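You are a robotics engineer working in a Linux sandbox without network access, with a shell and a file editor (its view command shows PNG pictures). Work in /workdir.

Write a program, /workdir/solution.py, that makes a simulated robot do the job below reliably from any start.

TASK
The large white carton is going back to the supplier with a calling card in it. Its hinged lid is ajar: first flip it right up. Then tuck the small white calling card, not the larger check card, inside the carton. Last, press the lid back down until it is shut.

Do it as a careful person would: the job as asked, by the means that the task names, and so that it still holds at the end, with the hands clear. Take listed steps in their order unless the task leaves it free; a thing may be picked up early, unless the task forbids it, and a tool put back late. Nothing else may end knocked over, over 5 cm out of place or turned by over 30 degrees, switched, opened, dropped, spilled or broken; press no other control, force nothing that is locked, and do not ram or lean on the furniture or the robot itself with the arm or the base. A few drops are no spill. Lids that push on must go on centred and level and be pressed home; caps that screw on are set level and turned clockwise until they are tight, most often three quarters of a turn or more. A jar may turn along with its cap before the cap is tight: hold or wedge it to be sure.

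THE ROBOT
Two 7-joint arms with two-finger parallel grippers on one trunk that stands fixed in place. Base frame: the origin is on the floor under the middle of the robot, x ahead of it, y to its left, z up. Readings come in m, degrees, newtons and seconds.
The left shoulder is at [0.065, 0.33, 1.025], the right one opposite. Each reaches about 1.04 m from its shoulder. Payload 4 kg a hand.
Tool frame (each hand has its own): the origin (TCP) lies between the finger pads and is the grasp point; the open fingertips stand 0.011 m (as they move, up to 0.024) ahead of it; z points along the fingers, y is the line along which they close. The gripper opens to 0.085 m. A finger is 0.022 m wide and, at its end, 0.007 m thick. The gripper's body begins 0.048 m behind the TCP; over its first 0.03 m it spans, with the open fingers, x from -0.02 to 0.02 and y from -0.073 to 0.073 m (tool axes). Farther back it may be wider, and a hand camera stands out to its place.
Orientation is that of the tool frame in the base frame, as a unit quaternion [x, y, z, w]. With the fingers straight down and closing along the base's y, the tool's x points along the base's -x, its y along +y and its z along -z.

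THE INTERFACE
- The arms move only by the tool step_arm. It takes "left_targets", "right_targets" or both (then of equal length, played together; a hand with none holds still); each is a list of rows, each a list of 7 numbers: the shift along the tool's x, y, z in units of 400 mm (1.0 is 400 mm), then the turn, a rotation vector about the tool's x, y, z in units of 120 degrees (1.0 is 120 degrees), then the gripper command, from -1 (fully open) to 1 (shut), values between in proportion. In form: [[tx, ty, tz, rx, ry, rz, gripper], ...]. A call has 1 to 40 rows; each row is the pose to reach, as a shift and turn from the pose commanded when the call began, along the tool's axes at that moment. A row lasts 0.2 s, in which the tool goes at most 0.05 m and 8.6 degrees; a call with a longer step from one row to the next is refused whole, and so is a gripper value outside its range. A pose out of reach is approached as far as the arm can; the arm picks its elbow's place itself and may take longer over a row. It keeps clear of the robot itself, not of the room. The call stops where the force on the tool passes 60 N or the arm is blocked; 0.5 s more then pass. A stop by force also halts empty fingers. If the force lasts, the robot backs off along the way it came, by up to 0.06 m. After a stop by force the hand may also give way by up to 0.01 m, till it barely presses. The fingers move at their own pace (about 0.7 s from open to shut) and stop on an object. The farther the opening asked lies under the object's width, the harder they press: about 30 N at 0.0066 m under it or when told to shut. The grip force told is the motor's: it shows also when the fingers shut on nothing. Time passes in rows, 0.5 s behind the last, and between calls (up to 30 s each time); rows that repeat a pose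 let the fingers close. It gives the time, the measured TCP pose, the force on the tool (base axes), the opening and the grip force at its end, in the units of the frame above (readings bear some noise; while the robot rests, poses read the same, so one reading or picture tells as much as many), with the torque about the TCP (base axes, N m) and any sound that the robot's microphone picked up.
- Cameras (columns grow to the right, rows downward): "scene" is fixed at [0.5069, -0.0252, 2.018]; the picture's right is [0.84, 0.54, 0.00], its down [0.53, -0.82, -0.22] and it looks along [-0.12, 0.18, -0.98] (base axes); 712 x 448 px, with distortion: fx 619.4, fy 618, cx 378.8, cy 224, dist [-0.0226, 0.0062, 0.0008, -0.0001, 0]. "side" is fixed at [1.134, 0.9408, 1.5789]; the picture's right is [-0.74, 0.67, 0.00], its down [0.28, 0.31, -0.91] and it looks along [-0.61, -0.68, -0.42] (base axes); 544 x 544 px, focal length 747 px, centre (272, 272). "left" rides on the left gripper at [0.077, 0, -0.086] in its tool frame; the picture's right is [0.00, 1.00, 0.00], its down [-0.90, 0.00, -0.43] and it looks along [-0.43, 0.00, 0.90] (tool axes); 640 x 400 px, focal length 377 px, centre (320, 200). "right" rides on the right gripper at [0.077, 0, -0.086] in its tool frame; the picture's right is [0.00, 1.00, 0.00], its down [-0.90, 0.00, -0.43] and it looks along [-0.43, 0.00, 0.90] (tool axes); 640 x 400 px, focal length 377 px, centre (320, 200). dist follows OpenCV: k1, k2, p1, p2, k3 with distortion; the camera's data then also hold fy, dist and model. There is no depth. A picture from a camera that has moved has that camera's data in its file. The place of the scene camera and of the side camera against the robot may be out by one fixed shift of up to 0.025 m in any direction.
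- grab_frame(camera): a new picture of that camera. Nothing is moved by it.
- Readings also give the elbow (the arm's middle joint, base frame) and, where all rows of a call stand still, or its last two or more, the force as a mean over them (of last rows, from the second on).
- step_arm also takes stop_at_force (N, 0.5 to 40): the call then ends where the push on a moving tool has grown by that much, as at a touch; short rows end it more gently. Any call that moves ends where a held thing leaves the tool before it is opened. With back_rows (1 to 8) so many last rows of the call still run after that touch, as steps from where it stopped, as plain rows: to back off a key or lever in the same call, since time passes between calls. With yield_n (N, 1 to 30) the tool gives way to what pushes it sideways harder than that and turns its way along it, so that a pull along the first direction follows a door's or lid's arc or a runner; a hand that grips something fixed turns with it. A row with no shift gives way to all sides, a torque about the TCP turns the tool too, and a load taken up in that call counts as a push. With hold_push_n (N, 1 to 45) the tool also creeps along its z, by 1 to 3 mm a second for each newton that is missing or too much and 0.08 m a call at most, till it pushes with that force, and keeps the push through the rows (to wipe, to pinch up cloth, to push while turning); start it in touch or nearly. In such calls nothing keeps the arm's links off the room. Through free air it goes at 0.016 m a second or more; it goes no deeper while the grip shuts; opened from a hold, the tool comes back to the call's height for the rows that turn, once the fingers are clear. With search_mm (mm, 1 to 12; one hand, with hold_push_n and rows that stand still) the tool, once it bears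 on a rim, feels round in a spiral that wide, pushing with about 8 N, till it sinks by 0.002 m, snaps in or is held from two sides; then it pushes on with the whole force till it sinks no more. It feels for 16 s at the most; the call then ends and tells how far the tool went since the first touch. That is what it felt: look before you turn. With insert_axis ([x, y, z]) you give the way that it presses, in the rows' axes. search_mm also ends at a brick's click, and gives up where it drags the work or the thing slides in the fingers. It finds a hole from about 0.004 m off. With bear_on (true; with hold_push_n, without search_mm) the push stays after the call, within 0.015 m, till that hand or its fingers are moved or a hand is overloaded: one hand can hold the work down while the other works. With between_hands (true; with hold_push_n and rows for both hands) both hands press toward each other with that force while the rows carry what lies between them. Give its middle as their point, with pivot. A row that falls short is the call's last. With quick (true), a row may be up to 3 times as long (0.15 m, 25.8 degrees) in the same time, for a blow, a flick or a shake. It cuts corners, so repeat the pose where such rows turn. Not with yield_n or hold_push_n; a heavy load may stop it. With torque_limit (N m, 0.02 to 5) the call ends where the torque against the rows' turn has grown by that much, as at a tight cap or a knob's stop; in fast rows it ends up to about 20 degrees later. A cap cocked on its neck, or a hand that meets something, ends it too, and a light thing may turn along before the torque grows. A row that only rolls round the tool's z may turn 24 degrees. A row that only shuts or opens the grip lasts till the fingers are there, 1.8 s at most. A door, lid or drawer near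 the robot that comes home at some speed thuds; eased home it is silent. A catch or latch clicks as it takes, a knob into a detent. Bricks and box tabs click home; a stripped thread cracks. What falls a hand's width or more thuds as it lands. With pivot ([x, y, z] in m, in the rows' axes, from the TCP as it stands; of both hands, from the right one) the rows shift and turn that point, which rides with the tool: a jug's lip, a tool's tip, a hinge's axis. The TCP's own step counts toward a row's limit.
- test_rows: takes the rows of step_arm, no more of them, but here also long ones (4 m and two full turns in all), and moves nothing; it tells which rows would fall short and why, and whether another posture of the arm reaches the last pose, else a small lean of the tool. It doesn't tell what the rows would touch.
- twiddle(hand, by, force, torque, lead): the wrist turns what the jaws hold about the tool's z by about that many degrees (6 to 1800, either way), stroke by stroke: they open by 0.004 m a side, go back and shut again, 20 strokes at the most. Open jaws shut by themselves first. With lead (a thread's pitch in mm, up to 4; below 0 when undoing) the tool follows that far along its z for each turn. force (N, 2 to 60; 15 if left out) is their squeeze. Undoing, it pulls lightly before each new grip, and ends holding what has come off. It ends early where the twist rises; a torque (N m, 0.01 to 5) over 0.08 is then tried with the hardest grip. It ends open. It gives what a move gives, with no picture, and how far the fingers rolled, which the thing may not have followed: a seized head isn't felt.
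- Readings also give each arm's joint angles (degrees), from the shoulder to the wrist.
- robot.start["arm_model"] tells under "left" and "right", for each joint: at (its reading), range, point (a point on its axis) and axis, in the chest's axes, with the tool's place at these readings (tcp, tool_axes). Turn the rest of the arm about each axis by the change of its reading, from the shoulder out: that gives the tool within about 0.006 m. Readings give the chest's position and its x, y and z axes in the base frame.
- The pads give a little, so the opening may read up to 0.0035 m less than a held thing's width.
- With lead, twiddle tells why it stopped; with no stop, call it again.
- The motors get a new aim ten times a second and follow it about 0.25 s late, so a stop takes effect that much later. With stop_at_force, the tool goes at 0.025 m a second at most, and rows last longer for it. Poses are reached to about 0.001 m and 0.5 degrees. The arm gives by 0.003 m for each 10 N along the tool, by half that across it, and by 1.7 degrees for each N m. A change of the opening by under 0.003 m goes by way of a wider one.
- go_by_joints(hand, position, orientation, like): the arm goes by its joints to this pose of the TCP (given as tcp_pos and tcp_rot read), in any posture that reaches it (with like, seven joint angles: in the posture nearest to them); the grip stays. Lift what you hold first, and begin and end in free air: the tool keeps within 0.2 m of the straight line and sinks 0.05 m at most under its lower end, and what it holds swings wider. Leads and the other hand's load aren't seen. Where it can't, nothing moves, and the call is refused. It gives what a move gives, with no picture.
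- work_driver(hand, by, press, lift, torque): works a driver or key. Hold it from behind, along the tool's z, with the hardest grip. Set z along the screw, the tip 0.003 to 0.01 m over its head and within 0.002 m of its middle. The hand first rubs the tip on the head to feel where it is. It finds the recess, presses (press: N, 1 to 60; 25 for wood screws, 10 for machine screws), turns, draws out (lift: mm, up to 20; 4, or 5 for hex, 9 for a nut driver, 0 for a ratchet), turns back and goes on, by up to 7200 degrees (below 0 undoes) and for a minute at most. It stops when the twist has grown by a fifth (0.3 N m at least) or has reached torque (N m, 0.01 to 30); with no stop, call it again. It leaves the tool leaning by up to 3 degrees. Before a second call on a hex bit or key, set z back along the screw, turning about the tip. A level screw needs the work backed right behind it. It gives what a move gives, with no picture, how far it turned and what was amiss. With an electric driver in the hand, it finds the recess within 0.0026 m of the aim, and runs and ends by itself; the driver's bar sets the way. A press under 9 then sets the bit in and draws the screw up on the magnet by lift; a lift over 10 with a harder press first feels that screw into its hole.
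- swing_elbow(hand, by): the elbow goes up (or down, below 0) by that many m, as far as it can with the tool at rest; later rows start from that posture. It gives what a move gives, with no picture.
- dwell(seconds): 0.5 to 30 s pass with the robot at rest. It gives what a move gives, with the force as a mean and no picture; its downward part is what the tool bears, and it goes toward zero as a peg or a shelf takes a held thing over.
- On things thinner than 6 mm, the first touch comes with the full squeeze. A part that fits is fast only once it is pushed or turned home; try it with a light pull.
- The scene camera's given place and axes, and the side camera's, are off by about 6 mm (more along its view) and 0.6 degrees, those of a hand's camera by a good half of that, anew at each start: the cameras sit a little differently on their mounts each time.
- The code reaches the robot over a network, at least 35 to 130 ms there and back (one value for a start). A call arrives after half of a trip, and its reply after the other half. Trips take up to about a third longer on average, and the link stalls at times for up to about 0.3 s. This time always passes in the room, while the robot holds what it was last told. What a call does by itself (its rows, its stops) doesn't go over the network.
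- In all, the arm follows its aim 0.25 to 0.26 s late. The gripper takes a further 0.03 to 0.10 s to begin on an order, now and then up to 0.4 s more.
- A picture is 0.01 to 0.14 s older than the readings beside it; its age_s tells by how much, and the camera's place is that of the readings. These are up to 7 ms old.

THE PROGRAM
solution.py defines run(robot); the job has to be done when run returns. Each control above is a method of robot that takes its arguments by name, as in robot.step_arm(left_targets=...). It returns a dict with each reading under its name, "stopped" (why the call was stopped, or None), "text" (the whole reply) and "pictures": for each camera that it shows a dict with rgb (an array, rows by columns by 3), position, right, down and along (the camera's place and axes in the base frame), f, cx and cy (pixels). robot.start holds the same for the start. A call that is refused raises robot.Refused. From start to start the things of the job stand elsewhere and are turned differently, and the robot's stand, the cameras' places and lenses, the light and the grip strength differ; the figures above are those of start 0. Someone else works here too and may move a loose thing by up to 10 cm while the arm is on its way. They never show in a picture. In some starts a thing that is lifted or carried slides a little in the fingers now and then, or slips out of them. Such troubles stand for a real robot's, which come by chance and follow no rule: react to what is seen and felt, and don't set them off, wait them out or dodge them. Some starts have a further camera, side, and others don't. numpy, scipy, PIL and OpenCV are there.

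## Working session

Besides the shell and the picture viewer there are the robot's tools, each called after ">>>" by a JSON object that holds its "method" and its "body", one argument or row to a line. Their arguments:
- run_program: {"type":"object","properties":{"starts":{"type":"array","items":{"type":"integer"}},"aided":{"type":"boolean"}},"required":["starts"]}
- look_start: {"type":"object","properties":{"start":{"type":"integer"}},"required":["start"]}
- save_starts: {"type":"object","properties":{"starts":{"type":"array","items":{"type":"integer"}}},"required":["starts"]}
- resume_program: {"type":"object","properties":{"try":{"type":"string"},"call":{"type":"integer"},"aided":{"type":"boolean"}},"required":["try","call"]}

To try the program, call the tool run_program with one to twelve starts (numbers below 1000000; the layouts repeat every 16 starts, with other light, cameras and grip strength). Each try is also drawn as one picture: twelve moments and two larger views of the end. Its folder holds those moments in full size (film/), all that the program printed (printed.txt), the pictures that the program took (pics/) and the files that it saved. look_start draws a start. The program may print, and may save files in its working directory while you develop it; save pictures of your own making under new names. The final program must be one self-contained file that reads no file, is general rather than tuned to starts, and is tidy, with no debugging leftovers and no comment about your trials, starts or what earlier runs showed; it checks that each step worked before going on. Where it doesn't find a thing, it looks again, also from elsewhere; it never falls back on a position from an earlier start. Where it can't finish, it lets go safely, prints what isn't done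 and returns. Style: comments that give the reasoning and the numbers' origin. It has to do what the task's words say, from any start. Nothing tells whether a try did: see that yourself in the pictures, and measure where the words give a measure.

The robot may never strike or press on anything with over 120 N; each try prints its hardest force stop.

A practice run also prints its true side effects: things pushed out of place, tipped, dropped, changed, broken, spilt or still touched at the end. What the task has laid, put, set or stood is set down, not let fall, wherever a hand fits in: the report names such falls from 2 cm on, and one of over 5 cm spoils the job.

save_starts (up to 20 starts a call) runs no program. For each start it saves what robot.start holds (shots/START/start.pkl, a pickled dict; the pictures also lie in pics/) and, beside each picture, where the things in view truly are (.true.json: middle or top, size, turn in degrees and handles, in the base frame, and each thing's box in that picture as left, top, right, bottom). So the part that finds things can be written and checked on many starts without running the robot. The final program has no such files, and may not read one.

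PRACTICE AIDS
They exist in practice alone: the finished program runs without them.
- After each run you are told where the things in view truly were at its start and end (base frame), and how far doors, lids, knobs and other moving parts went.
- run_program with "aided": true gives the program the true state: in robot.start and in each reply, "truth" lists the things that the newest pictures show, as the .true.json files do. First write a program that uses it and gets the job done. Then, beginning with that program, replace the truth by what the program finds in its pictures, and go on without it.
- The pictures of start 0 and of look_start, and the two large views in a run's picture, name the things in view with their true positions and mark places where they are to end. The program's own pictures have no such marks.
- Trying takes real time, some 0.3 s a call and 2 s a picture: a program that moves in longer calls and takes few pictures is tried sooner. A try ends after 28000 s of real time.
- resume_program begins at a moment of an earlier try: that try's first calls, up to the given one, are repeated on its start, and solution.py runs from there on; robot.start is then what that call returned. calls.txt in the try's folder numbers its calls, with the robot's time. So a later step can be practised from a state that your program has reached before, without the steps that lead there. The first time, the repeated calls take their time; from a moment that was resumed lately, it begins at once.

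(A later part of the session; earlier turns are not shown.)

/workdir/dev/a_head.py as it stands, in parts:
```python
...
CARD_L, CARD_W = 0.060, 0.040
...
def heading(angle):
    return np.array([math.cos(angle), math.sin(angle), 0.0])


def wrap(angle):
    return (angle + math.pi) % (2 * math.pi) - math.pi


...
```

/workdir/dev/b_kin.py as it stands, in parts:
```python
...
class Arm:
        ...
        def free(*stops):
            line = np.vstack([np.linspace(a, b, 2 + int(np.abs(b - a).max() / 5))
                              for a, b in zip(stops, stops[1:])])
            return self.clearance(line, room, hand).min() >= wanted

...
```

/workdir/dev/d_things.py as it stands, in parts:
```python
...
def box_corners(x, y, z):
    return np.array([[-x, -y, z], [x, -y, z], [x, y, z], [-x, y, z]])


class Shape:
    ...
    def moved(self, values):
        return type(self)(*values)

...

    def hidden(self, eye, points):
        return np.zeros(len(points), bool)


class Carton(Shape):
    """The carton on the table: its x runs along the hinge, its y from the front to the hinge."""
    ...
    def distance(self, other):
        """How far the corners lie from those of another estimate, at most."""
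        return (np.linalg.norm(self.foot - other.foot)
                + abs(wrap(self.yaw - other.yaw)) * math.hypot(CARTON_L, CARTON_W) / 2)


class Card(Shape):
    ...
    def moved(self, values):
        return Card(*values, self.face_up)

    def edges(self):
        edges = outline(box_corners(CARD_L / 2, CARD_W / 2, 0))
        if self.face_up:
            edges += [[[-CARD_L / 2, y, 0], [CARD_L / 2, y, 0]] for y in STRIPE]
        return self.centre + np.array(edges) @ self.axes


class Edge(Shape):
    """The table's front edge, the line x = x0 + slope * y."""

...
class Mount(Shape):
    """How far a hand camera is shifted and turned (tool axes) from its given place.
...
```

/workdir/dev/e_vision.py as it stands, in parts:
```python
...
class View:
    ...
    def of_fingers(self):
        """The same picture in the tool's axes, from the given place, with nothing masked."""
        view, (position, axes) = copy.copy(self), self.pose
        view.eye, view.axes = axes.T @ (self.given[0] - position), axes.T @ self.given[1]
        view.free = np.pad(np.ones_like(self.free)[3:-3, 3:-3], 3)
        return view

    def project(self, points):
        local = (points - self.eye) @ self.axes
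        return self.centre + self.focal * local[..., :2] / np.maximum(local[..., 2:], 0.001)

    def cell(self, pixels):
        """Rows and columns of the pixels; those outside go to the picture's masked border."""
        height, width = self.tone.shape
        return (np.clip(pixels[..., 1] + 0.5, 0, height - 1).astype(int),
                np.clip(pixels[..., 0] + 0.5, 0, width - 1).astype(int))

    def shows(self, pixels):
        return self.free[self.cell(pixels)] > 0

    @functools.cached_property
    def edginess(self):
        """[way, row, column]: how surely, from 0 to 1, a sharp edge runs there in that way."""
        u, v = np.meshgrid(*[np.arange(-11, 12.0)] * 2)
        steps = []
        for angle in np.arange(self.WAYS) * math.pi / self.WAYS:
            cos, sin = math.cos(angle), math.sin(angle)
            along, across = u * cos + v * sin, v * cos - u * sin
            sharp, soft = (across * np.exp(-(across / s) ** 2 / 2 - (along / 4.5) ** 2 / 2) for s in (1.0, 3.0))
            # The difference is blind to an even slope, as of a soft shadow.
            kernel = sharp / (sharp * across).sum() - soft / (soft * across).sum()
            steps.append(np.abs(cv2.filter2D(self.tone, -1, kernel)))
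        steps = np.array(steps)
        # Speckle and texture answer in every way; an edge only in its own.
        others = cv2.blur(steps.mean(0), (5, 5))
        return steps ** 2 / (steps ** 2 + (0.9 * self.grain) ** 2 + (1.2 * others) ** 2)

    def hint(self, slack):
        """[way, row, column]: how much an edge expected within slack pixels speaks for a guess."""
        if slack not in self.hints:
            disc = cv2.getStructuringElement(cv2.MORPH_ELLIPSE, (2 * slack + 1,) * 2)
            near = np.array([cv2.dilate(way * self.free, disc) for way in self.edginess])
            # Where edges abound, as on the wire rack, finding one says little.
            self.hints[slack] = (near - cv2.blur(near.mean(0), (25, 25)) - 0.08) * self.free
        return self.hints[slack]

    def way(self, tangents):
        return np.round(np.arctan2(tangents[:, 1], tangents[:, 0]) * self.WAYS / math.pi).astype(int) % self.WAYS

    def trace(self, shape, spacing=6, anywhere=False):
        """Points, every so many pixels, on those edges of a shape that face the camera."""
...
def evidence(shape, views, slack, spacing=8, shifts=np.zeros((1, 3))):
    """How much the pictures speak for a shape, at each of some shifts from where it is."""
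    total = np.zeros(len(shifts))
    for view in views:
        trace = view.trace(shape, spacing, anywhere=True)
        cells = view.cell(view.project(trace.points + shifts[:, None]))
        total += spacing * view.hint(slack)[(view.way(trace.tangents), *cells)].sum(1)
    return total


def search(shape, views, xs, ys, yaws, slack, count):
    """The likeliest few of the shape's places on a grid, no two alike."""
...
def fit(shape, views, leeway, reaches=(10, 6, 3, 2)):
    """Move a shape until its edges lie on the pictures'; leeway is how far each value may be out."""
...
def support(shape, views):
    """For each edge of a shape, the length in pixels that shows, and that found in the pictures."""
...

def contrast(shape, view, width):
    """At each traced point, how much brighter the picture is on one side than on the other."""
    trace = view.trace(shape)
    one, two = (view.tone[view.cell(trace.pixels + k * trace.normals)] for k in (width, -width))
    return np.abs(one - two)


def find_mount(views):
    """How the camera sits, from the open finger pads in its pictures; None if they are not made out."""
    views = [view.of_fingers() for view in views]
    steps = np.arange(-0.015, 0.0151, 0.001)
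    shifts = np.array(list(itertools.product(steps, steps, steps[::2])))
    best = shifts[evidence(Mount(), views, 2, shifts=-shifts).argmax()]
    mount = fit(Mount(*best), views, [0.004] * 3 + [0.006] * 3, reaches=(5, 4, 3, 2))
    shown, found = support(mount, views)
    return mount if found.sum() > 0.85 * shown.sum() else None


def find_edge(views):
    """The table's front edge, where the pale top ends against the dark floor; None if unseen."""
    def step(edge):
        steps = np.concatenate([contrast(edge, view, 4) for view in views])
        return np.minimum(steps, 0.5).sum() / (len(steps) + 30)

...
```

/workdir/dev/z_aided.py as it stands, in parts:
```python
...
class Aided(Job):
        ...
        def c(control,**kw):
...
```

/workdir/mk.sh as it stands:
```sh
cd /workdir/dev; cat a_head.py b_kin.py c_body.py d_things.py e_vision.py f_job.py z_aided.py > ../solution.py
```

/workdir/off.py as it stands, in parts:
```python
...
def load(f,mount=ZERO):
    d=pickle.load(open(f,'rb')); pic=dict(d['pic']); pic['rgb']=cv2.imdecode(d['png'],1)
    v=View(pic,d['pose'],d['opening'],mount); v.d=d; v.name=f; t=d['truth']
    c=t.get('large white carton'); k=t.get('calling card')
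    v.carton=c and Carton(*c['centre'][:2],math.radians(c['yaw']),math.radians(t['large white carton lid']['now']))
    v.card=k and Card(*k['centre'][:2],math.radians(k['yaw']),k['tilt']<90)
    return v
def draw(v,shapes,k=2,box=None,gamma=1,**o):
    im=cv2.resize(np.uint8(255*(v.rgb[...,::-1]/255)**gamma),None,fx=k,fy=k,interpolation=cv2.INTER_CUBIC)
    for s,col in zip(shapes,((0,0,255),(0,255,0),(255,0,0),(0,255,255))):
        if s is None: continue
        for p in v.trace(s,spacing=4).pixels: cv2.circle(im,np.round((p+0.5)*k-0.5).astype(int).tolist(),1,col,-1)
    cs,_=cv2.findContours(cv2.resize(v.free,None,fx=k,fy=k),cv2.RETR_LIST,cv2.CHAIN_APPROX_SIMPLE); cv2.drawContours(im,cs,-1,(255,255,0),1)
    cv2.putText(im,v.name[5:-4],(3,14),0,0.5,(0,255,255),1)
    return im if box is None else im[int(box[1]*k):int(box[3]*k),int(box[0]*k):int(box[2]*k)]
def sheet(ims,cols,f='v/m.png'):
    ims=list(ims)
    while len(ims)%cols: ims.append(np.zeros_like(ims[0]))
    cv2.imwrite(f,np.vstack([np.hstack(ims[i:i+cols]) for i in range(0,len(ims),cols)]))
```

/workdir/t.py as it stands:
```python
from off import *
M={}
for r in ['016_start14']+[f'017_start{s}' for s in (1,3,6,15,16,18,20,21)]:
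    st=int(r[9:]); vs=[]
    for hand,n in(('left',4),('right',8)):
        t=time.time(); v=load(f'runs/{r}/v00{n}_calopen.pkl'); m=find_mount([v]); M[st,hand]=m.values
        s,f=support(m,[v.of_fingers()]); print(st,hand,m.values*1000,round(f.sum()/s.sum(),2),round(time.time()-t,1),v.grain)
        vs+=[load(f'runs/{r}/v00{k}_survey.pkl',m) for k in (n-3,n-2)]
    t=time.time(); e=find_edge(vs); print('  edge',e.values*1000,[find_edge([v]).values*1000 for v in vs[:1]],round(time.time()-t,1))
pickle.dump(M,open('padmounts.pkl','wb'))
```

View /workdir/v/m.png

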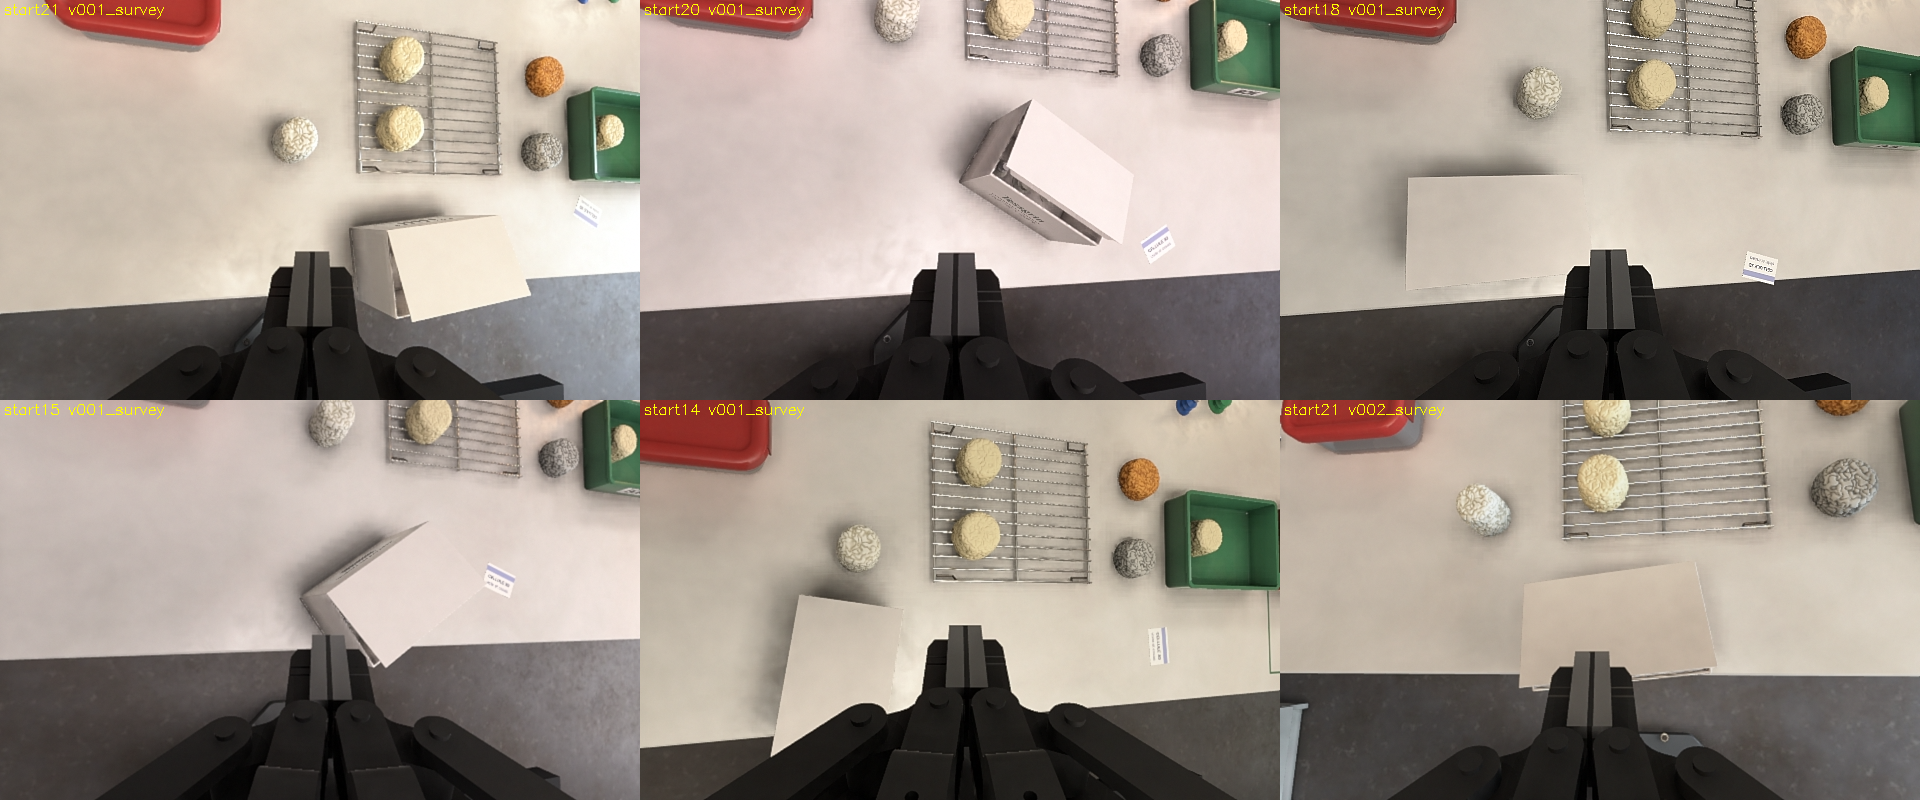

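```bash
cd /workdir; python - <<'E'
p='dev/e_vision.py'; s=open(p).read()
i=s.index("    def step(edge):")
s=s[:i]+'''    def steps(edge):
        return np.concatenate([contrast(edge, view, 4) for view in views])

    guesses = [Edge(x, slope) for x in np.arange(0.3, 0.62, 0.005) for slope in np.arange(-0.12, 0.121, 0.02)]
    edge = fit(max(guesses, key=lambda guess: np.clip(steps(guess) - 0.1, 0, 0.3).sum()), views, [0.01, 0.03])
    return edge if (steps(edge) > 0.2).sum() > 30 else None


def find_carton(views, edge, lid):
    """The carton anywhere on the front of the table, its lid at about this angle; None if unseen."""
    guesses = search(Carton(0, 0, 0, lid), views, edge.x0 + np.arange(0.02, 0.4, 0.01),
                     np.arange(-0.55, 0.6, 0.01), np.radians(np.arange(0, 360, 10)), 6, 8)
    guesses = [fit(guess, views, [0.02, 0.02, 0.2, 0.1]) for guess in guesses]
    return sorted(guesses, key=lambda guess: -evidence(guess, views, 1)[0])
'''
open(p,'w').write(s)
E
sh mk.sh; python t.py | grep edge
cat > t2.py <<'E'
from off import *
M=pickle.load(open('padmounts.pkl','rb'))
def rep(tag,vs,e):
    t=time.time(); g=find_carton(vs,e,math.radians(19)); t=time.time()-t; c=vs[0].carton
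    d=(g[0].values-c.values); d[2]=wrap(d[2])
    s,f=support(g[0],vs)
    print(tag,np.r_[d[:2]*1000,np.degrees(d[2:])].round(1),'sup',round(f.sum()/s.sum(),2),int(s.sum()),[(int(evidence(x,vs,1)[0]),int(1000*x.distance(c))) for x in g],round(t,1),flush=True)
for r in ['016_start14']+[f'017_start{s}' for s in (1,3,6,15,16,18,20,21)]:
    st=int(r[9:]); vs=[]
    for hand,n in(('left',4),('right',8)):
        vs+=[load(f'runs/{r}/v00{k}_survey.pkl',Mount(*M[st,hand])) for k in (n-3,n-2)]
    rep(r,vs,find_edge(vs))
for r in sorted(glob.glob('runs/01[34]_*')):
    vs=[load(f'{r}/v00{k}_survey.pkl') for k in (2,4)]
    rep(r[5:],vs,find_edge(vs))
E
python t2.py
```

```text
  edge [591.595  -3.774] [array([399.816,   1.861])] 0.6
  edge [500.415  -0.225] [array([499.864,   1.12 ])] 0.6
  edge [450.675   0.397] [array([451.089,  -0.546])] 0.6
  edge [451.005   0.168] [array([451.357,   1.153])] 0.6
  edge [500.613   1.127] [array([500.613,   1.057])] 0.6
  edge [399.541   0.479] [array([399.704,   2.406])] 0.6
  edge [449.855  -0.084] [array([449.657,   0.01 ])] 0.6
  edge [450.32   -0.699] [array([450.601,  -1.16 ])] 0.6
  edge [450.012   0.668] [array([450.531,   1.239])] 0.6
016_start14 [ 154.3 -290.6  -81.9    2.6] sup 0.8 4860 [(1077, 463), (988, 718), (973, 789), (860, 818), (785, 743), (712, 490), (593, 384), (566, 640)] 4.6
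017_start1 [0.5 0.4 0.3 0. ] sup 0.91 3624 [(1515, 1), (1099, 297), (409, 168), (340, 189), (292, 661), (236, 586), (145, 227), (62, 361)] 4.5
017_start3 [-0.1  0.8  0.2  0.1] sup 0.98 2864 [(1416, 1), (1415, 1), (1037, 296), (931, 349), (699, 364), (656, 660), (581, 663), (364, 191)] 4.6
017_start6 [ 0.7  1.4 -0.3 -0.4] sup 0.98 2868 [(1365, 1), (922, 296), (621, 358), (520, 604), (477, 702), (429, 768), (419, 668), (145, 667)] 4.8
017_start15 [ 0.9  0.6  0.3 -0.4] sup 0.98 3652 [(1689, 1), (1468, 296), (544, 304), (527, 189), (523, 299), (384, 192), (306, 247), (304, 288)] 4.4
017_start16 [ 0.1  0.  -0.3 -0. ] sup 0.98 1844 [(887, 0), (828, 296), (647, 393), (515, 870), (501, 794), (442, 647), (410, 1049), (393, 1036)] 4.0
017_start18 [-0.2 -0.1 -0.6 -3.3] sup 0.99 2148 [(1110, 1), (777, 294), (521, 105), (487, 344), (475, 676), (469, 962), (455, 394), (415, 608)] 4.2
017_start20 [ 0.4 -0.5 -0.3 -0. ] sup 1.0 4532 [(2205, 1), (1314, 305), (623, 190), (257, 694), (172, 133), (172, 110), (160, 577), (136, 868)] 4.3
017_start21 [-0.2  0.7  0.1 -1.4] sup 0.99 3696 [(1998, 0), (1458, 295), (849, 74), (773, 101), (668, 159), (630, 363), (434, 169), (383, 448)] 4.1
013_start0 [ 153.2 -599.8   45.7   -0.9] sup 0.86 1392 [(492, 694), (486, 346), (448, 486), (379, 835), (371, 872), (363, 389), (340, 425), (241, 1011)] 2.1
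013_start1 [-3.6 -4.1  0.4 -3.7] sup 0.8 1944 [(697, 6), (450, 302), (344, 212), (328, 260), (324, 181), (294, 303), (283, 328), (243, 623)] 2.1
013_start2 [-0.6  2.1 -0.4 -0.2] sup 1.0 1280 [(706, 2), (642, 297), (330, 345), (325, 654), (285, 284), (236, 944), (221, 253), (30, 660)] 2.0
013_start3 [-5.8 -3.   0.   3.1] sup 0.95 960 [(467, 6), (467, 639), (453, 302), (450, 321), (412, 304), (343, 113), (296, 638), (287, 288)] 2.0
014_start10 [ 2.8 -0.9  0.8 -4.5] sup 0.83 1540 [(437, 4), (355, 298), (268, 98), (236, 703), (228, 683), (209, 540), (155, 195), (136, 743)] 2.0
014_start11 [ 1.1 -1.4  0.3 -2.7] sup 0.97 2496 [(1064, 2), (689, 296), (492, 143), (490, 161), (371, 201), (146, 378), (137, 387), (40, 429)] 2.1
014_start12 [ 0.5 -4.6 -0.3 -4.7] sup 1.0 2128 [(1095, 5), (794, 300), (531, 407), (527, 244), (426, 221), (403, 647), (339, 216), (294, 102)] 2.0
014_start13 [-0.2  0.6 -0.1 -1.9] sup 1.0 1532 [(727, 0), (597, 296), (493, 407), (395, 421), (389, 402), (309, 281), (224, 363), (154, 376)] 2.0
014_start14 [ 160.2 -611.6  -81.5   -7.3] sup 0.89 1396 [(490, 766), (414, 376), (386, 790), (355, 966), (350, 947), (348, 511), (327, 409), (247, 945)] 2.0
014_start15 [   2.2   -1.7 -179.8  -10.5] sup 0.94 2000 [(823, 298), (686, 3), (343, 227), (317, 258), (275, 310), (268, 140), (267, 556), (219, 399)] 2.1
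014_start4 [ 0.3 -3.2 -0.3  2.6] sup 1.0 2296 [(1085, 3), (912, 298), (319, 147), (307, 129), (275, 345), (248, 387), (234, 402), (166, 225)] 2.0
014_start5 [ -0.5   0.8 178.1  -5.7] sup 0.92 2204 [(966, 293), (855, 7), (551, 442), (469, 719), (343, 195), (281, 113), (24, 441), (-29, 714)] 2.0
014_start6 [ -13.7 -220.4  -59.9   -0.9] sup 0.47 2392 [(413, 319), (385, 306), (355, 4), (325, 748), (300, 277), (255, 644), (189, 921), (186, 811)] 2.2
014_start7 [ 1.4 -2.4 -2.5 -0.5] sup 0.95 1828 [(767, 6), (422, 294), (348, 661), (303, 523), (265, 657), (226, 808), (212, 820), (185, 671)] 2.1
014_start8 [-4.3 -4.1 -0.4  1.1] sup 1.0 1864 [(899, 6), (882, 299), (524, 303), (403, 491), (373, 305), (277, 531), (122, 297), (36, 483)] 2.1
014_start9 [ 0.1 -1.5  2.3 -6.7] sup 0.96 1060 [(511, 5), (493, 297), (425, 855), (377, 1033), (352, 515), (350, 470), (215, 748), (177, 1031)] 2.1
```

```bash
cd /workdir; python - <<'E'
p='dev/e_vision.py'; s=open(p).read()
i=s.index("def contrast("); j=s.index("def find_mount")
s=s[:i]+s[j:]
i=s.index("    def steps(edge):"); j=s.index("def find_carton")
s=s[:i]+'''    def steps(edge):
        found = []
        for view in views:
            points = view.trace(edge).points
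            near, far = (view.tone[view.cell(view.project(points + d * edge.inward))]
                         - view.tone[view.cell(view.project(points - d * edge.inward))] for d in (0.005, 0.025))
            found.append(np.minimum(near, far))
        return np.concatenate(found)

    guesses = [Edge(x, slope) for x in np.arange(0.3, 0.62, 0.005) for slope in np.arange(-0.12, 0.121, 0.02)]
    edge = fit(max(guesses, key=lambda guess: np.clip(steps(guess) - 0.2, -0.2, 0.2).sum()), views, [0.01, 0.03])
    return edge if (steps(edge) > 0.2).sum() > 30 else None


'''+s[j:]
s=s.replace('''    def hint(self, slack):''','''    @functools.cached_property
    def tint(self):
        """[row, column, colour]: the logarithm of each colour's share, the table's being 0."""
        logs = cv2.GaussianBlur(np.log(self.rgb + 15), (0, 0), 1.0)
        tint = logs - logs.mean(2, keepdims=True)
        return tint - np.median(tint[self.tone >= np.median(self.tone)], axis=0)

    @functools.cached_property
    def busy(self):
        """From 0 to 1: how unlike plain white card the picture is there."""
        marked = cv2.blur(np.float32(self.edginess.max(0) > 0.5), (7, 7))
        return np.clip(2 * marked + 8 * np.maximum(np.abs(self.tint).max(2) - 0.1, 0), 0, 1)

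    def hint(self, slack):''')
s=s.replace('''        total += spacing * view.hint(slack)[(view.way(trace.tangents), *cells)].sum(1)
''','''        total += spacing * view.hint(slack)[(view.way(trace.tangents), *cells)].sum(1)
        plain = shape.plain()
        cells = view.cell(view.project(plain[~shape.hidden(view.eye, plain)] + shifts[:, None]))
        total -= 25 * (view.busy[cells] * view.free[cells]).sum(1)
''')
open(p,'w').write(s)
p='dev/d_things.py'; s=open(p).read()
s=s.replace('''    def hidden(self, eye, points):
        return np.zeros(len(points), bool)
''','''    def plain(self):
        """Some points where it is blank and white."""
        return np.zeros((0, 3))

    def hidden(self, eye, points):
        return np.zeros(len(points), bool)
''')
s=s.replace('''    def hidden(self, eye, points):
        """Which points lie''','''    def plain(self):
        return self.hinge + np.array(list(itertools.product(
            (-0.06, -0.02, 0.02, 0.06), (-0.075, -0.05, -0.025), [0]))) @ self.lid_axes

    def hidden(self, eye, points):
        """Which points lie''')
s=s.replace('''        return self.centre + np.array(edges) @ self.axes
''','''        return self.centre + np.array(edges) @ self.axes

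    def plain(self):
        return self.centre + box_corners(CARD_L / 4, CARD_W / 5, 0)[:0 if self.face_up else 4] @ self.axes
''')
open(p,'w').write(s)
E
sh mk.sh; python t.py | grep edge; python t2.py
```

```text
  edge [400.681   0.341] [array([399.817,   1.863])] 0.8
  edge [500.415  -0.225] [array([499.864,   1.12 ])] 0.8
  edge [450.675   0.397] [array([451.089,  -0.546])] 0.8
  edge [451.005   0.168] [array([451.357,   1.153])] 0.8
  edge [500.613   1.127] [array([500.613,   1.06 ])] 0.8
  edge [399.541   0.479] [array([399.704,   2.406])] 0.8
  edge [449.855  -0.084] [array([449.657,   0.01 ])] 0.8
  edge [450.32   -0.699] [array([450.601,  -1.161])] 0.8
  edge [450.012   0.668] [array([450.531,   1.239])] 0.8
016_start14 [-0.1  1.7 -0.9 -0. ] sup 1.0 1832 [(925, 3), (753, 9), (511, 1001), (435, 975), (417, 296), (354, 919), (334, 839), (99, 700)] 5.4
017_start1 [0.5 0.5 0.2 0.1] sup 0.91 3624 [(1490, 1), (933, 297), (592, 313), (462, 44), (308, 567), (170, 363), (144, 417), (-18, 605)] 5.5
017_start3 [-0.1  0.8  0.2  0.1] sup 0.98 2864 [(1261, 1), (1261, 1), (703, 296), (230, 838), (222, 751), (197, 844), (178, 765), (118, 277)] 5.3
017_start6 [ 0.7  1.4 -0.3 -0.4] sup 0.98 2868 [(1340, 1), (943, 297), (189, 947), (185, 794), (147, 769), (143, 843), (140, 848), (-1, 667)] 5.2
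017_start15 [ 0.9  0.6  0.3 -0.4] sup 0.98 3652 [(1597, 1), (1107, 296), (303, 581), (284, 340), (262, 288), (218, 766), (217, 661), (188, 410)] 5.3
017_start16 [ 0.1  0.  -0.3 -0. ] sup 0.98 1844 [(885, 0), (818, 296), (282, 1038), (277, 863), (250, 905), (244, 1035), (208, 1003), (13, 885)] 5.2
017_start18 [-0.2 -0.1 -0.6 -3.3] sup 0.99 2148 [(1110, 1), (750, 294), (393, 105), (320, 394), (189, 858), (154, 448), (138, 175), (108, 1147)] 5.3
017_start20 [ 0.5 -0.5 -0.3 -0.1] sup 1.0 4532 [(2197, 1), (1506, 297), (208, 688), (185, 671), (144, 680), (128, 794), (78, 868), (59, 796)] 5.2
017_start21 [-0.2  0.7  0.1 -1.4] sup 0.99 3696 [(1986, 0), (1348, 295), (592, 81), (329, 369), (270, 828), (261, 95), (224, 174), (216, 783)] 5.5
013_start0 [-0.4 -3.4 -0.6 -0.1] sup 0.99 764 [(356, 4), (278, 289), (191, 1011), (158, 867), (155, 438), (121, 468), (79, 1012), (63, 853)] 2.7
013_start1 [-3.6 -4.1  0.4 -3.7] sup 0.8 1944 [(697, 6), (548, 300), (258, 350), (243, 623), (229, 360), (220, 446), (208, 303), (149, 899)] 2.6
013_start2 [-0.6  2.1 -0.4 -0.2] sup 1.0 1280 [(706, 2), (641, 297), (198, 97), (168, 171), (152, 1106), (114, 821), (30, 660), (-12, 945)] 2.9
013_start3 [-5.8 -3.   0.   3.1] sup 0.95 960 [(467, 6), (403, 6), (397, 307), (306, 427), (206, 806), (177, 364), (174, 803), (153, 401)] 3.0
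014_start10 [ 2.5 -1.1  0.8 -1.2] sup 0.85 1512 [(429, 3), (304, 298), (225, 587), (224, 758), (197, 529), (141, 861), (106, 683), (86, 743)] 2.8
014_start11 [ 1.1 -1.4  0.3 -2.7] sup 0.97 2496 [(1029, 2), (598, 296), (402, 161), (376, 142), (360, 393), (329, 398), (257, 489), (226, 398)] 2.9
014_start12 [ 0.5 -4.7 -0.3 -4.7] sup 1.0 2128 [(1095, 5), (777, 300), (465, 45), (271, 68), (252, 363), (138, 544), (129, 786), (45, 633)] 2.9
014_start13 [-0.5  0.   0.1  0.3] sup 0.99 1536 [(751, 0), (440, 296), (198, 363), (194, 543), (191, 556), (127, 376), (119, 407), (112, 322)] 2.9
014_start14 [ 4.8 -4.2 -0.4 -2.2] sup 0.99 836 [(386, 6), (322, 966), (316, 16), (256, 916), (204, 307), (161, 804), (147, 945), (117, 1011)] 2.8
014_start15 [-0.7  2.2  0.3  2. ] sup 0.95 1872 [(756, 2), (747, 298), (265, 553), (208, 310), (204, 321), (202, 588), (202, 380), (171, 723)] 2.9
014_start4 [ 0.3 -3.2 -0.3  2.6] sup 1.0 2296 [(1085, 3), (830, 299), (344, 55), (257, 364), (243, 332), (242, 387), (226, 206), (199, 465)] 2.8
014_start5 [ -0.5   0.8 178.1  -5.7] sup 0.92 2204 [(900, 293), (841, 7), (666, 41), (234, 166), (-25, 441), (-69, 700), (-88, 515), (-149, 469)] 3.0
014_start6 [ -13.8 -249.6  -59.9    0.7] sup 0.46 2260 [(403, 348), (382, 306), (355, 4), (220, 285), (178, 644), (158, 909), (138, 811), (108, 261)] 2.8
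014_start7 [ 0.5 -4.1 -0.3 -0.5] sup 0.98 1848 [(833, 4), (419, 293), (199, 808), (197, 563), (144, 584), (112, 465), (82, 692), (73, 831)] 2.8
014_start8 [-1.9 -5.6  1.8 -0.3] sup 0.99 1868 [(856, 8), (782, 299), (277, 531), (192, 460), (163, 643), (160, 716), (62, 297), (-25, 483)] 2.7
014_start9 [ 0.1 -1.5  2.3 -6.7] sup 0.96 1060 [(508, 5), (493, 297), (341, 36), (312, 335), (296, 334), (162, 1030), (131, 748), (83, 584)] 2.7
```

```bash
cd /workdir; cat > t.py <<'E'
from off import *
M=pickle.load(open('padmounts.pkl','rb'))
for r in sorted(glob.glob('runs/01[345]_*')):
    st=int(r[14:])
    for hand,n in(('left',1),('right',3)):
        v=load(f'{r}/v00{n}_open.pkl'); m=find_mount([v])
        if m is None: print(r,hand,None); continue
        s,f=support(m,[v.of_fingers()])
        print(st,hand,round(f.sum()/s.sum(),2),(m.values-M[st,hand])*1000 if (st,hand) in M else '')
        M.setdefault((st,hand),m.values)
pickle.dump(M,open('padmounts2.pkl','wb'))
E
python t.py
```

```text
0 left 0.99 
0 right 0.99 
1 left 1.0 [ 0.055 -0.073 -0.236 -0.553  0.398 -2.038]
1 right 0.99 [ 0.262 -0.077 -0.275 -0.137 -2.164 -1.968]
2 left 0.99 
2 right 0.99 
3 left 0.98 [ 0.035  0.014  0.433 -1.454 -0.732 -1.024]
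3 right 1.0 [ 0.621 -0.144  0.099  0.878 -2.298 -0.623]
10 left 1.0 
10 right 0.99 
11 left 0.99 
11 right 1.0 
12 left 0.99 
12 right 0.99 
13 left 0.99 
13 right 0.99 
14 left 0.99 [-0.423  0.11   0.028 -0.669  3.104 -2.82 ]
14 right 0.98 [ 0.129 -0.088  0.126 -2.992 -3.135 -4.376]
15 left 0.98 [ 0.411 -0.369  0.071 -1.515 -3.298 -4.075]
15 right 1.0 [ 0.34  -0.05  -0.012 -0.902 -2.046 -1.883]
4 left 0.99 
4 right 1.0 
5 left 0.99 
5 right 0.99 
6 left 0.99 [-0.227 -0.124 -0.147  0.586 -1.13  -1.003]
6 right 0.99 [ 0.109  0.129 -0.335 -0.828 -1.418 -1.596]
7 left 1.0 
7 right 0.99 
8 left 1.0 
8 right 0.99 
9 left 1.0 
9 right 1.0 
9 left 1.0 [ 0.034  0.072  0.053  0.61  -0.298  2.754]
9 right 0.99 [-0.138 -0.03  -0.194 -0.424  1.458  0.315]
```

```bash
cd /workdir; cat >> dev/e_vision.py <<'E'


def nearby(shape, views, reach, turns):
    """The best guess within reach of where a shape was, and turned by one of these degrees."""
    steps = np.arange(-reach, reach + 0.001, reach / 6)
    shifts = np.array(list(itertools.product(steps, steps, [0])))
    guesses = [shape.moved(shape.values + np.eye(len(shape.values))[2] * math.radians(t)) for t in turns]
    scores = np.array([evidence(guess, views, 4, 8, shifts) for guess in guesses])
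    k, i = np.unravel_index(scores.argmax(), scores.shape)
    return shape.moved(np.r_[guesses[k].values[:2] + shifts[i, :2], guesses[k].values[2:]])


def track_carton(carton, views, lids):
    """The carton near where it was, its lid at about one of these angles."""
    def best_lid(guess):
        guesses = [Carton(*guess.values[:3], lid) for lid in lids]
        return max(guesses, key=lambda guess: evidence(guess, views, 4)[0])

    still = fit(best_lid(carton), views, [0.003, 0.003, 0.03, 0.1])
    shifted = fit(best_lid(nearby(best_lid(carton), views, 0.018, range(-9, 10, 3))), views, [0.005, 0.005, 0.05, 0.1])
    return max((still, shifted), key=lambda guess: evidence(guess, views, 1)[0] - 3000 * guess.distance(carton))
E
sh mk.sh; cat > t3.py <<'E'
from off import *
M=pickle.load(open('padmounts2.pkl','rb'))
rng=np.random.default_rng(0); rows=[]
for r in sorted(glob.glob('runs/01[345]_*'))[int(sys.argv[1])::2]:
    st=int(r[14:])
    for f in sorted(glob.glob(r+'/v*_carton.pkl'))[1:]:
        d=pickle.load(open(f,'rb')); v=load(f,Mount(*M[st,d['hand']])); c=v.carton
        pr=Carton(*(c.values+rng.normal(size=4)*[.002,.002,.015,0.06]))
        t=time.time(); g=track_carton(pr,[v],pr.lid+np.radians(np.arange(-15,16,3))); t=time.time()-t
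        e=g.values-c.values; s,fo=support(g,[v])
        a=rng.uniform(0,6.3); far=Carton(*(c.values+np.r_[rng.uniform(.04,.1)*heading(a)[:2],rng.normal()*.2,0])); h=track_carton(far,[v],far.lid+np.radians(np.arange(-15,16,3))); s2,f2=support(h,[v])
        rows.append((f[5:-11],*(e[:2]*1000),*np.degrees(e[2:]),np.degrees(c.lid),s.sum(),fo.sum()/max(1,s.sum()),evidence(g,[v],1)[0],s2.sum(),f2.sum()/max(1,s2.sum()),evidence(h,[v],1)[0],h.distance(c)*1000,t))
pickle.dump(rows,open(f'v/rows{sys.argv[1]}.pkl','wb'))
E
python t3.py 0 & python t3.py 1; wait; cat > t4.py <<'E'
import pickle,numpy as np
np.set_printoptions(precision=2,suppress=True,linewidth=170)
rows=sorted(pickle.load(open('v/rows0.pkl','rb'))+pickle.load(open('v/rows1.pkl','rb')))
A=np.array([r[1:] for r in rows]); print(len(A)); print(np.percentile(np.abs(A),[5,50,90,99],axis=0))
for r in rows:
    a=np.array(r[1:])
    if np.hypot(a[0],a[1])>3 or abs(a[2])>1.5 or abs(a[3])>2.5 or a[6]<0.75 or (a[9]>0.6 and a[11]>8): print(r[0].ljust(18),a)
E
python t4.py
```

```text
204
[[   0.06    0.08    0.03    0.05    0.    454.      0.92  182.95  117.2     0.1     3.2    34.38    0.21]
 [   0.71    0.88    0.31    0.65  141.7  1128.      0.99  509.8   948.      0.46   75.92   87.48    0.23]
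 [   1.95    1.99    0.87    6.32  145.   1448.      1.    686.18 1471.2     0.68  199.3   113.85    0.24]
 [   3.13    3.68    2.38   16.93  150.   1663.88    1.    843.95 1815.52    0.89  323.29  141.15    0.25]]
013_start0/v007    [   0.4    -1.06   -0.01    5.44   19.1  1312.      0.94  463.54  736.      0.37   11.55   82.28    0.22]
013_start0/v008    [   3.56    0.65    0.29    5.52   19.1  1292.      0.92  418.36  944.      0.46 -199.69   94.16    0.22]
013_start0/v009    [ -1.1   -2.     0.3   -0.37 145.   996.     1.   468.73 420.     0.7   41.   128.03   0.21]
013_start0/v018    [ -0.92   0.44  -0.87 -15.72 145.     0.     0.     0.     0.     0.     0.    87.33   0.2 ]
013_start0/v024    [   1.48    1.4    -0.03  -16.75  145.7  1152.      0.93  542.09 1204.      0.42  -44.87   85.61    0.23]
013_start0/v026    [ -0.4    0.15   0.93   1.59 145.7  748.     0.99 299.89 784.     0.74 184.86  37.96   0.21]
013_start0/v027    [   3.25   -0.23   -1.03    0.64  145.7  1092.      0.97  498.7   264.      0.5   -80.92   86.2     0.24]
013_start1/v007    [   1.92    0.55    0.55    4.31   19.1  1256.      0.91  381.62 1088.      0.76  103.26   93.15    0.25]
013_start1/v008    [  -0.68    0.32    0.31    5.82   19.1  1264.      0.95  417.93  964.      0.54  -83.43  102.45    0.22]
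013_start1/v020    [ -0.92   0.44  -0.87 -15.72 150.     0.     0.     0.     0.     0.     0.    87.33   0.21]
013_start1/v022    [   1.09   -0.22   -0.27   -8.71  150.   1204.      0.98  534.74  952.      0.59  -92.65   58.67    0.24]
013_start1/v026    [  -0.04   -1.49    0.64  -17.84  150.   1204.      0.96  636.99  952.      0.3  -197.51  111.18    0.25]
013_start1/v028    [ -3.13  -1.8    0.77   0.63 150.   892.     0.99 346.66 776.     0.76 147.62  34.36   0.22]
013_start1/v029    [  -1.49   -1.09   -0.73    1.25  150.   1064.      0.98  420.68  144.      0.72   23.51   97.41    0.24]
013_start2/v006    [  -0.13    1.7    -0.81   -0.17   19.1  1480.      0.99  538.94 1152.      0.68  174.28   73.66    0.22]
013_start2/v009    [  0.62   2.51  -1.41   0.85 143.3  832.     1.   413.55 976.     0.62  53.57  45.32   0.22]
013_start2/v018    [  0.38   1.19  -0.74  -0.69 143.3  396.     0.99 188.57 260.     0.77  76.13  63.78   0.22]
013_start2/v020    [   0.4    -0.43   -0.52   -2.79  143.3  1200.      1.    617.81  628.      0.59 -121.68  120.49    0.22]
013_start2/v024    [   1.02    0.16   -0.41   -8.8   144.   1132.      1.    587.65  740.      0.66   13.11  107.73    0.23]
013_start3/v006    [   1.7    -0.59   -0.31    0.23   19.1  1300.      0.99  627.09 1280.      0.62  199.91   29.31    0.22]
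013_start3/v007    [   0.35   -0.75   -0.17    0.61   19.1  1396.      0.99  598.3   992.      0.65   15.95  105.19    0.23]
013_start3/v008    [   0.36   -0.95   -0.19    0.67   19.1  1384.      0.99  595.28  940.      0.66   -6.68   97.47    0.22]
013_start3/v020    [  1.45   1.31   1.1  -12.29 141.6   12.     1.    10.92  56.     0.57   1.54  81.86   0.21]
013_start3/v026    [   0.71    0.08    0.12   -1.2   141.7  1136.      1.    617.64 1216.      0.61  171.91   75.41    0.23]
014_start10/v006   [   0.95   -0.04    0.42    1.19   19.1  1252.      0.97  468.24  836.      0.64 -140.78   97.81    0.23]
014_start10/v007   [   0.44    0.43    0.47    6.02   19.1  1320.      0.93  334.26 1580.      0.6   -99.12   58.43    0.22]
014_start10/v008   [   0.53   -0.04    0.47    5.09   19.1  1324.      0.91  324.04  800.      0.6    88.48  140.22    0.22]
014_start10/v018   [  0.58  -1.03  -0.06 -10.26 145.   504.     0.94 206.5    0.     0.     0.   107.24   0.21]
014_start10/v024   [   1.11   -0.63   -0.16   -2.27  145.1  1200.      0.99  673.33  528.      0.92  209.04   99.88    0.23]
014_start10/v026   [ -2.46  -1.82  -0.02  -0.91 145.1  860.     1.   364.08 848.     0.35 -27.25 101.47   0.21]
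014_start10/v033   [   0.57   -1.42   -0.16   -0.07   -0.   1360.      0.99  689.67 1068.      0.65  184.59   22.94    0.22]
014_start11/v029   [  0.44  -1.97  -0.82  -1.87 143.4  992.     0.99 468.28 304.     0.8  -46.64 120.51   0.22]
014_start11/v038   [ -0.56  -1.2   -0.83   0.62 143.5  788.     0.95 234.44 116.     0.62  22.16 114.17   0.22]
014_start11/v039   [ -0.8    9.11   2.59  -2.17 143.5  864.     0.79 171.97 352.     0.62  26.25 101.17   0.22]
014_start11/v040   [   0.16   -0.95   -0.43    0.25   20.7  1420.      0.99  634.85  768.      0.62    1.74  105.13    0.23]
014_start12/v006   [   1.06   -1.2    -0.62    0.01   19.1  1196.      1.    512.42  588.      0.62  100.05  108.27    0.22]
014_start12/v007   [   0.79   -1.31   -0.53    5.44   19.1  1228.      0.94  400.41 1348.      0.54  137.1    62.25    0.21]
014_start12/v008   [   1.03   -1.4    -0.52    5.47   19.1  1240.      0.94  409.88 1548.      0.58   47.74   74.23    0.22]
014_start13/v008   [   0.54    0.81    0.31   -0.23   19.1  1288.      0.99  461.77 1544.      0.63  323.66   62.51    0.23]
014_start13/v027   [  2.78  -8.41  -5.63   5.38 142.7  488.     1.   235.73 496.     0.53   8.5  175.41   0.22]
014_start13/v036   [   2.36   -2.72   -1.02   -0.21  142.8   292.      0.97   35.05 1116.      0.51 -158.73  103.07    0.22]
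014_start13/v037   [   2.14   -2.76   -0.86   -0.37  142.8   312.      0.96   63.79  704.      0.2  -159.9    68.09    0.21]
014_start13/v038   [   1.8    -1.02    0.17    0.38   20.   1116.      1.    531.12 1244.      0.65  162.55   40.07    0.22]
014_start13/v042   [   0.83   -0.3     0.23    0.02   -0.   1124.      0.99  610.82  752.      0.66  248.12   89.57    0.22]
014_start14/v020   [ -0.23   0.84  -0.32 -14.77 144.3    0.     0.     0.     0.     0.     0.   101.86   0.2 ]
014_start14/v030   [ -0.29  -1.02  -0.02 -16.17 144.3  208.     0.96 107.64 248.     0.42  16.86  99.1    0.24]
014_start14/v036   [   1.02    0.58    0.28   -6.35  144.4  1048.      1.    510.7   768.      0.58   21.33   65.62    0.24]
014_start14/v038   [  0.49   0.61   0.31  -0.65 144.4  952.     0.97 477.34 728.     0.66 140.18  57.62   0.23]
014_start15/v020   [  1.84   0.87   0.11 -15.6  143.7  316.     0.97 127.08   0.     0.     0.   106.28   0.23]
014_start15/v022   [   1.19    0.01    0.09    1.27  143.7  1132.      1.    605.96 1128.      0.64  266.04   28.58    0.23]
014_start15/v026   [   2.47    0.74   -0.68  -15.83  143.9  1024.      1.    545.65  728.      0.38  -21.27   96.75    0.25]
014_start4/v007    [   0.14   -0.95   -0.34    3.84   19.1  1308.      0.94  413.53  672.      0.41    3.02   99.17    0.23]
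014_start4/v008    [   0.21   -1.04   -0.35    5.37   19.1  1324.      0.95  406.69 1460.      0.64  -59.85  120.47    0.23]
014_start4/v018    [ -0.69  -1.1    0.12   0.36 145.   624.     1.   289.62 144.     1.    78.77  96.24   0.22]
014_start4/v020    [  2.21  -0.74  -0.45  -0.42 145.   880.     1.   528.48 764.     0.68 264.24 102.5    0.24]
014_start4/v026    [  -0.39   -3.7    -0.36   -0.71  145.1   884.      0.99  361.38  900.      0.48 -120.74   74.      0.23]
014_start4/v027    [  -0.31   -3.02   -0.64   -0.27  145.1  1096.      0.99  505.38  332.      0.81   -8.13  107.48    0.24]
014_start4/v028    [  -0.02   -2.5    -0.27    0.22  145.1  1084.      1.    493.68  840.      0.69  147.82   39.3     0.24]
014_start4/v029    [   0.54   -0.74   -0.18   -0.19   21.1  1448.      0.99  610.33  748.      0.68   30.06  100.74    0.22]
014_start5/v008    [  -0.59    1.63   -0.67    1.08   19.1  1232.      1.    550.87 1708.      0.62  311.13   25.69    0.23]
014_start5/v018    [  0.38   0.32   0.93 -13.12 144.5  536.     0.99 254.84 680.     0.5   31.05  81.87   0.23]
014_start5/v020    [   1.5    -1.53    0.24   -2.5   144.5  1184.      0.99  584.27  628.      0.55  113.1   115.45    0.23]
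014_start5/v024    [   0.96   -0.42    0.12    2.47  144.6  1164.      0.98  609.22  504.      0.79  138.69  103.63    0.23]
014_start5/v028    [   3.01   -1.41    0.92   -0.41  144.6   916.      1.    417.63  592.      0.43 -135.29  102.74    0.23]
014_start5/v033    [  -0.23   -0.18    0.04    2.56   -0.    952.      1.    561.17  868.      0.17 -133.39   89.98    0.22]
014_start6/v007    [   2.68   -0.98    0.32   -0.15   19.1  1352.      0.96  541.13  964.      0.69   70.86   78.67    0.23]
014_start6/v020    [ -1.09  -0.27   1.12 -18.33 143.4    0.     0.     0.     0.     0.     0.   101.35   0.22]
014_start6/v022    [   2.34   -0.89   -0.48    0.41  143.4  1184.      1.    632.58 1364.      0.67  260.33   42.51    0.23]
014_start6/v029    [  0.11  -0.53  -0.44  -0.46 143.5  920.     1.   431.8   68.     0.88  18.95  74.71   0.23]
014_start6/v031    [   3.02   -1.92    1.01   -0.8    21.7  1396.      1.    601.74 1164.      0.28 -164.44   75.53    0.23]
014_start7/v007    [   0.42    1.08   -0.28   11.11   19.1  1296.      0.97  469.05 1816.      0.55  -20.42   77.75    0.23]
014_start7/v008    [  -0.02   -0.01    0.17    9.69   19.1  1284.      0.95  454.76 1732.      0.37  -23.78   60.76    0.24]
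014_start7/v026    [   0.54    0.59   -0.18   -2.28  144.4  1128.      1.    621.39  716.      0.7    94.09  109.78    0.22]
014_start7/v030    [  -1.07   -3.08    2.41    2.24  144.4   712.      0.81  310.47 1332.      0.3   -34.5   106.57    0.23]
014_start7/v035    [   1.41   -0.23   -0.39   -0.21   -0.   1128.      1.    650.82 1096.      0.71  436.5    48.02    0.21]
014_start8/v007    [   0.54   -1.01   -0.57    0.13   19.1  1664.      1.    758.08 2016.      0.61  326.69   71.61    0.24]
014_start8/v020    [  -2.64   -0.88    0.73    2.56  144.    448.      0.99  181.96 1216.      0.39 -108.72   93.76    0.22]
014_start9/v007    [   1.15    0.74   -0.28    6.36   19.1  1208.      0.93  339.62  980.      0.67   81.17   95.26    0.22]
014_start9/v008    [   1.17    0.4    -0.26    6.28   19.1  1212.      0.93  330.79  716.      0.54   11.99  115.13    0.21]
014_start9/v009    [  0.82   1.55  -0.1   -0.42 144.8  956.     1.   442.42 880.     0.73 132.12  26.22   0.21]
015_start9/v007    [   1.18    0.68   -0.26    6.34   19.1  1232.      0.93  326.83 1648.      0.43   85.79   89.14    0.21]
015_start9/v008    [   1.19    0.29   -0.26    6.27   19.1  1208.      0.92  332.28 1264.      0.89  263.21   13.43    0.22]
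015_start9/v020    [   0.1    -1.5     0.4   -16.94  143.6   696.      1.    340.75 1096.      0.5  -104.42   87.83    0.22]
015_start9/v022    [   0.5    -0.14    0.27    0.23  143.6  1212.      0.99  634.12 1240.      0.62  150.29   64.29    0.24]
015_start9/v026    [   0.59   -1.71   -0.01   -6.85  143.7  1172.      0.99  612.18  656.      0.64   65.95  112.16    0.23]
015_start9/v029    [  -0.19    1.28    0.8    -0.2   143.7  1060.      0.98  478.4   888.      0.64   70.51   34.47    0.23]
015_start9/v030    [  -0.55    1.21    0.78    0.16  143.7  1056.      0.98  501.34  848.      0.65  121.98   72.13    0.23]
```

```bash
cd /workdir; cat > t.py <<'E'
from off import *
M=pickle.load(open('padmounts2.pkl','rb')); ims=[]
for n in ['014_start9/v007','014_start7/v007','013_start0/v008','014_start11/v039','014_start7/v030','014_start5/v033']:
    f='runs/'+n+'_carton.pkl'; d=pickle.load(open(f,'rb')); v=load(f,Mount(*M[int(n[9:-5]),d['hand']])); c=v.carton
    g=track_carton(c,[v],c.lid+np.radians(np.arange(-15,16,3))); print(n,(g.values-c.values)*[1000,1000,57,57],evidence(g,[v],1),evidence(fit(c,[v],[.003,.003,.03,.03],(3,2)),[v],1))
    ims.append(draw(v,[g,c],k=1.5))
sheet(ims,2)
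E
python t.py
```

```text
014_start9/v007 [ 1.145  0.739 -0.275  6.32 ] [339.633] [283.064]
014_start7/v007 [ 0.428  1.079 -0.279 10.987] [470.109] [442.23]
013_start0/v008 [ 0.965 -0.735 -0.036  5.697] [410.83] [368.602]
014_start11/v039 [-0.761  8.864  2.44  -5.01 ] [183.464] [189.272]
014_start7/v030 [-0.138 -0.517  1.314  1.556] [323.248] [325.11]
014_start5/v033 [-0.234 -0.176  0.037  2.534] [561.171] [562.894]
```

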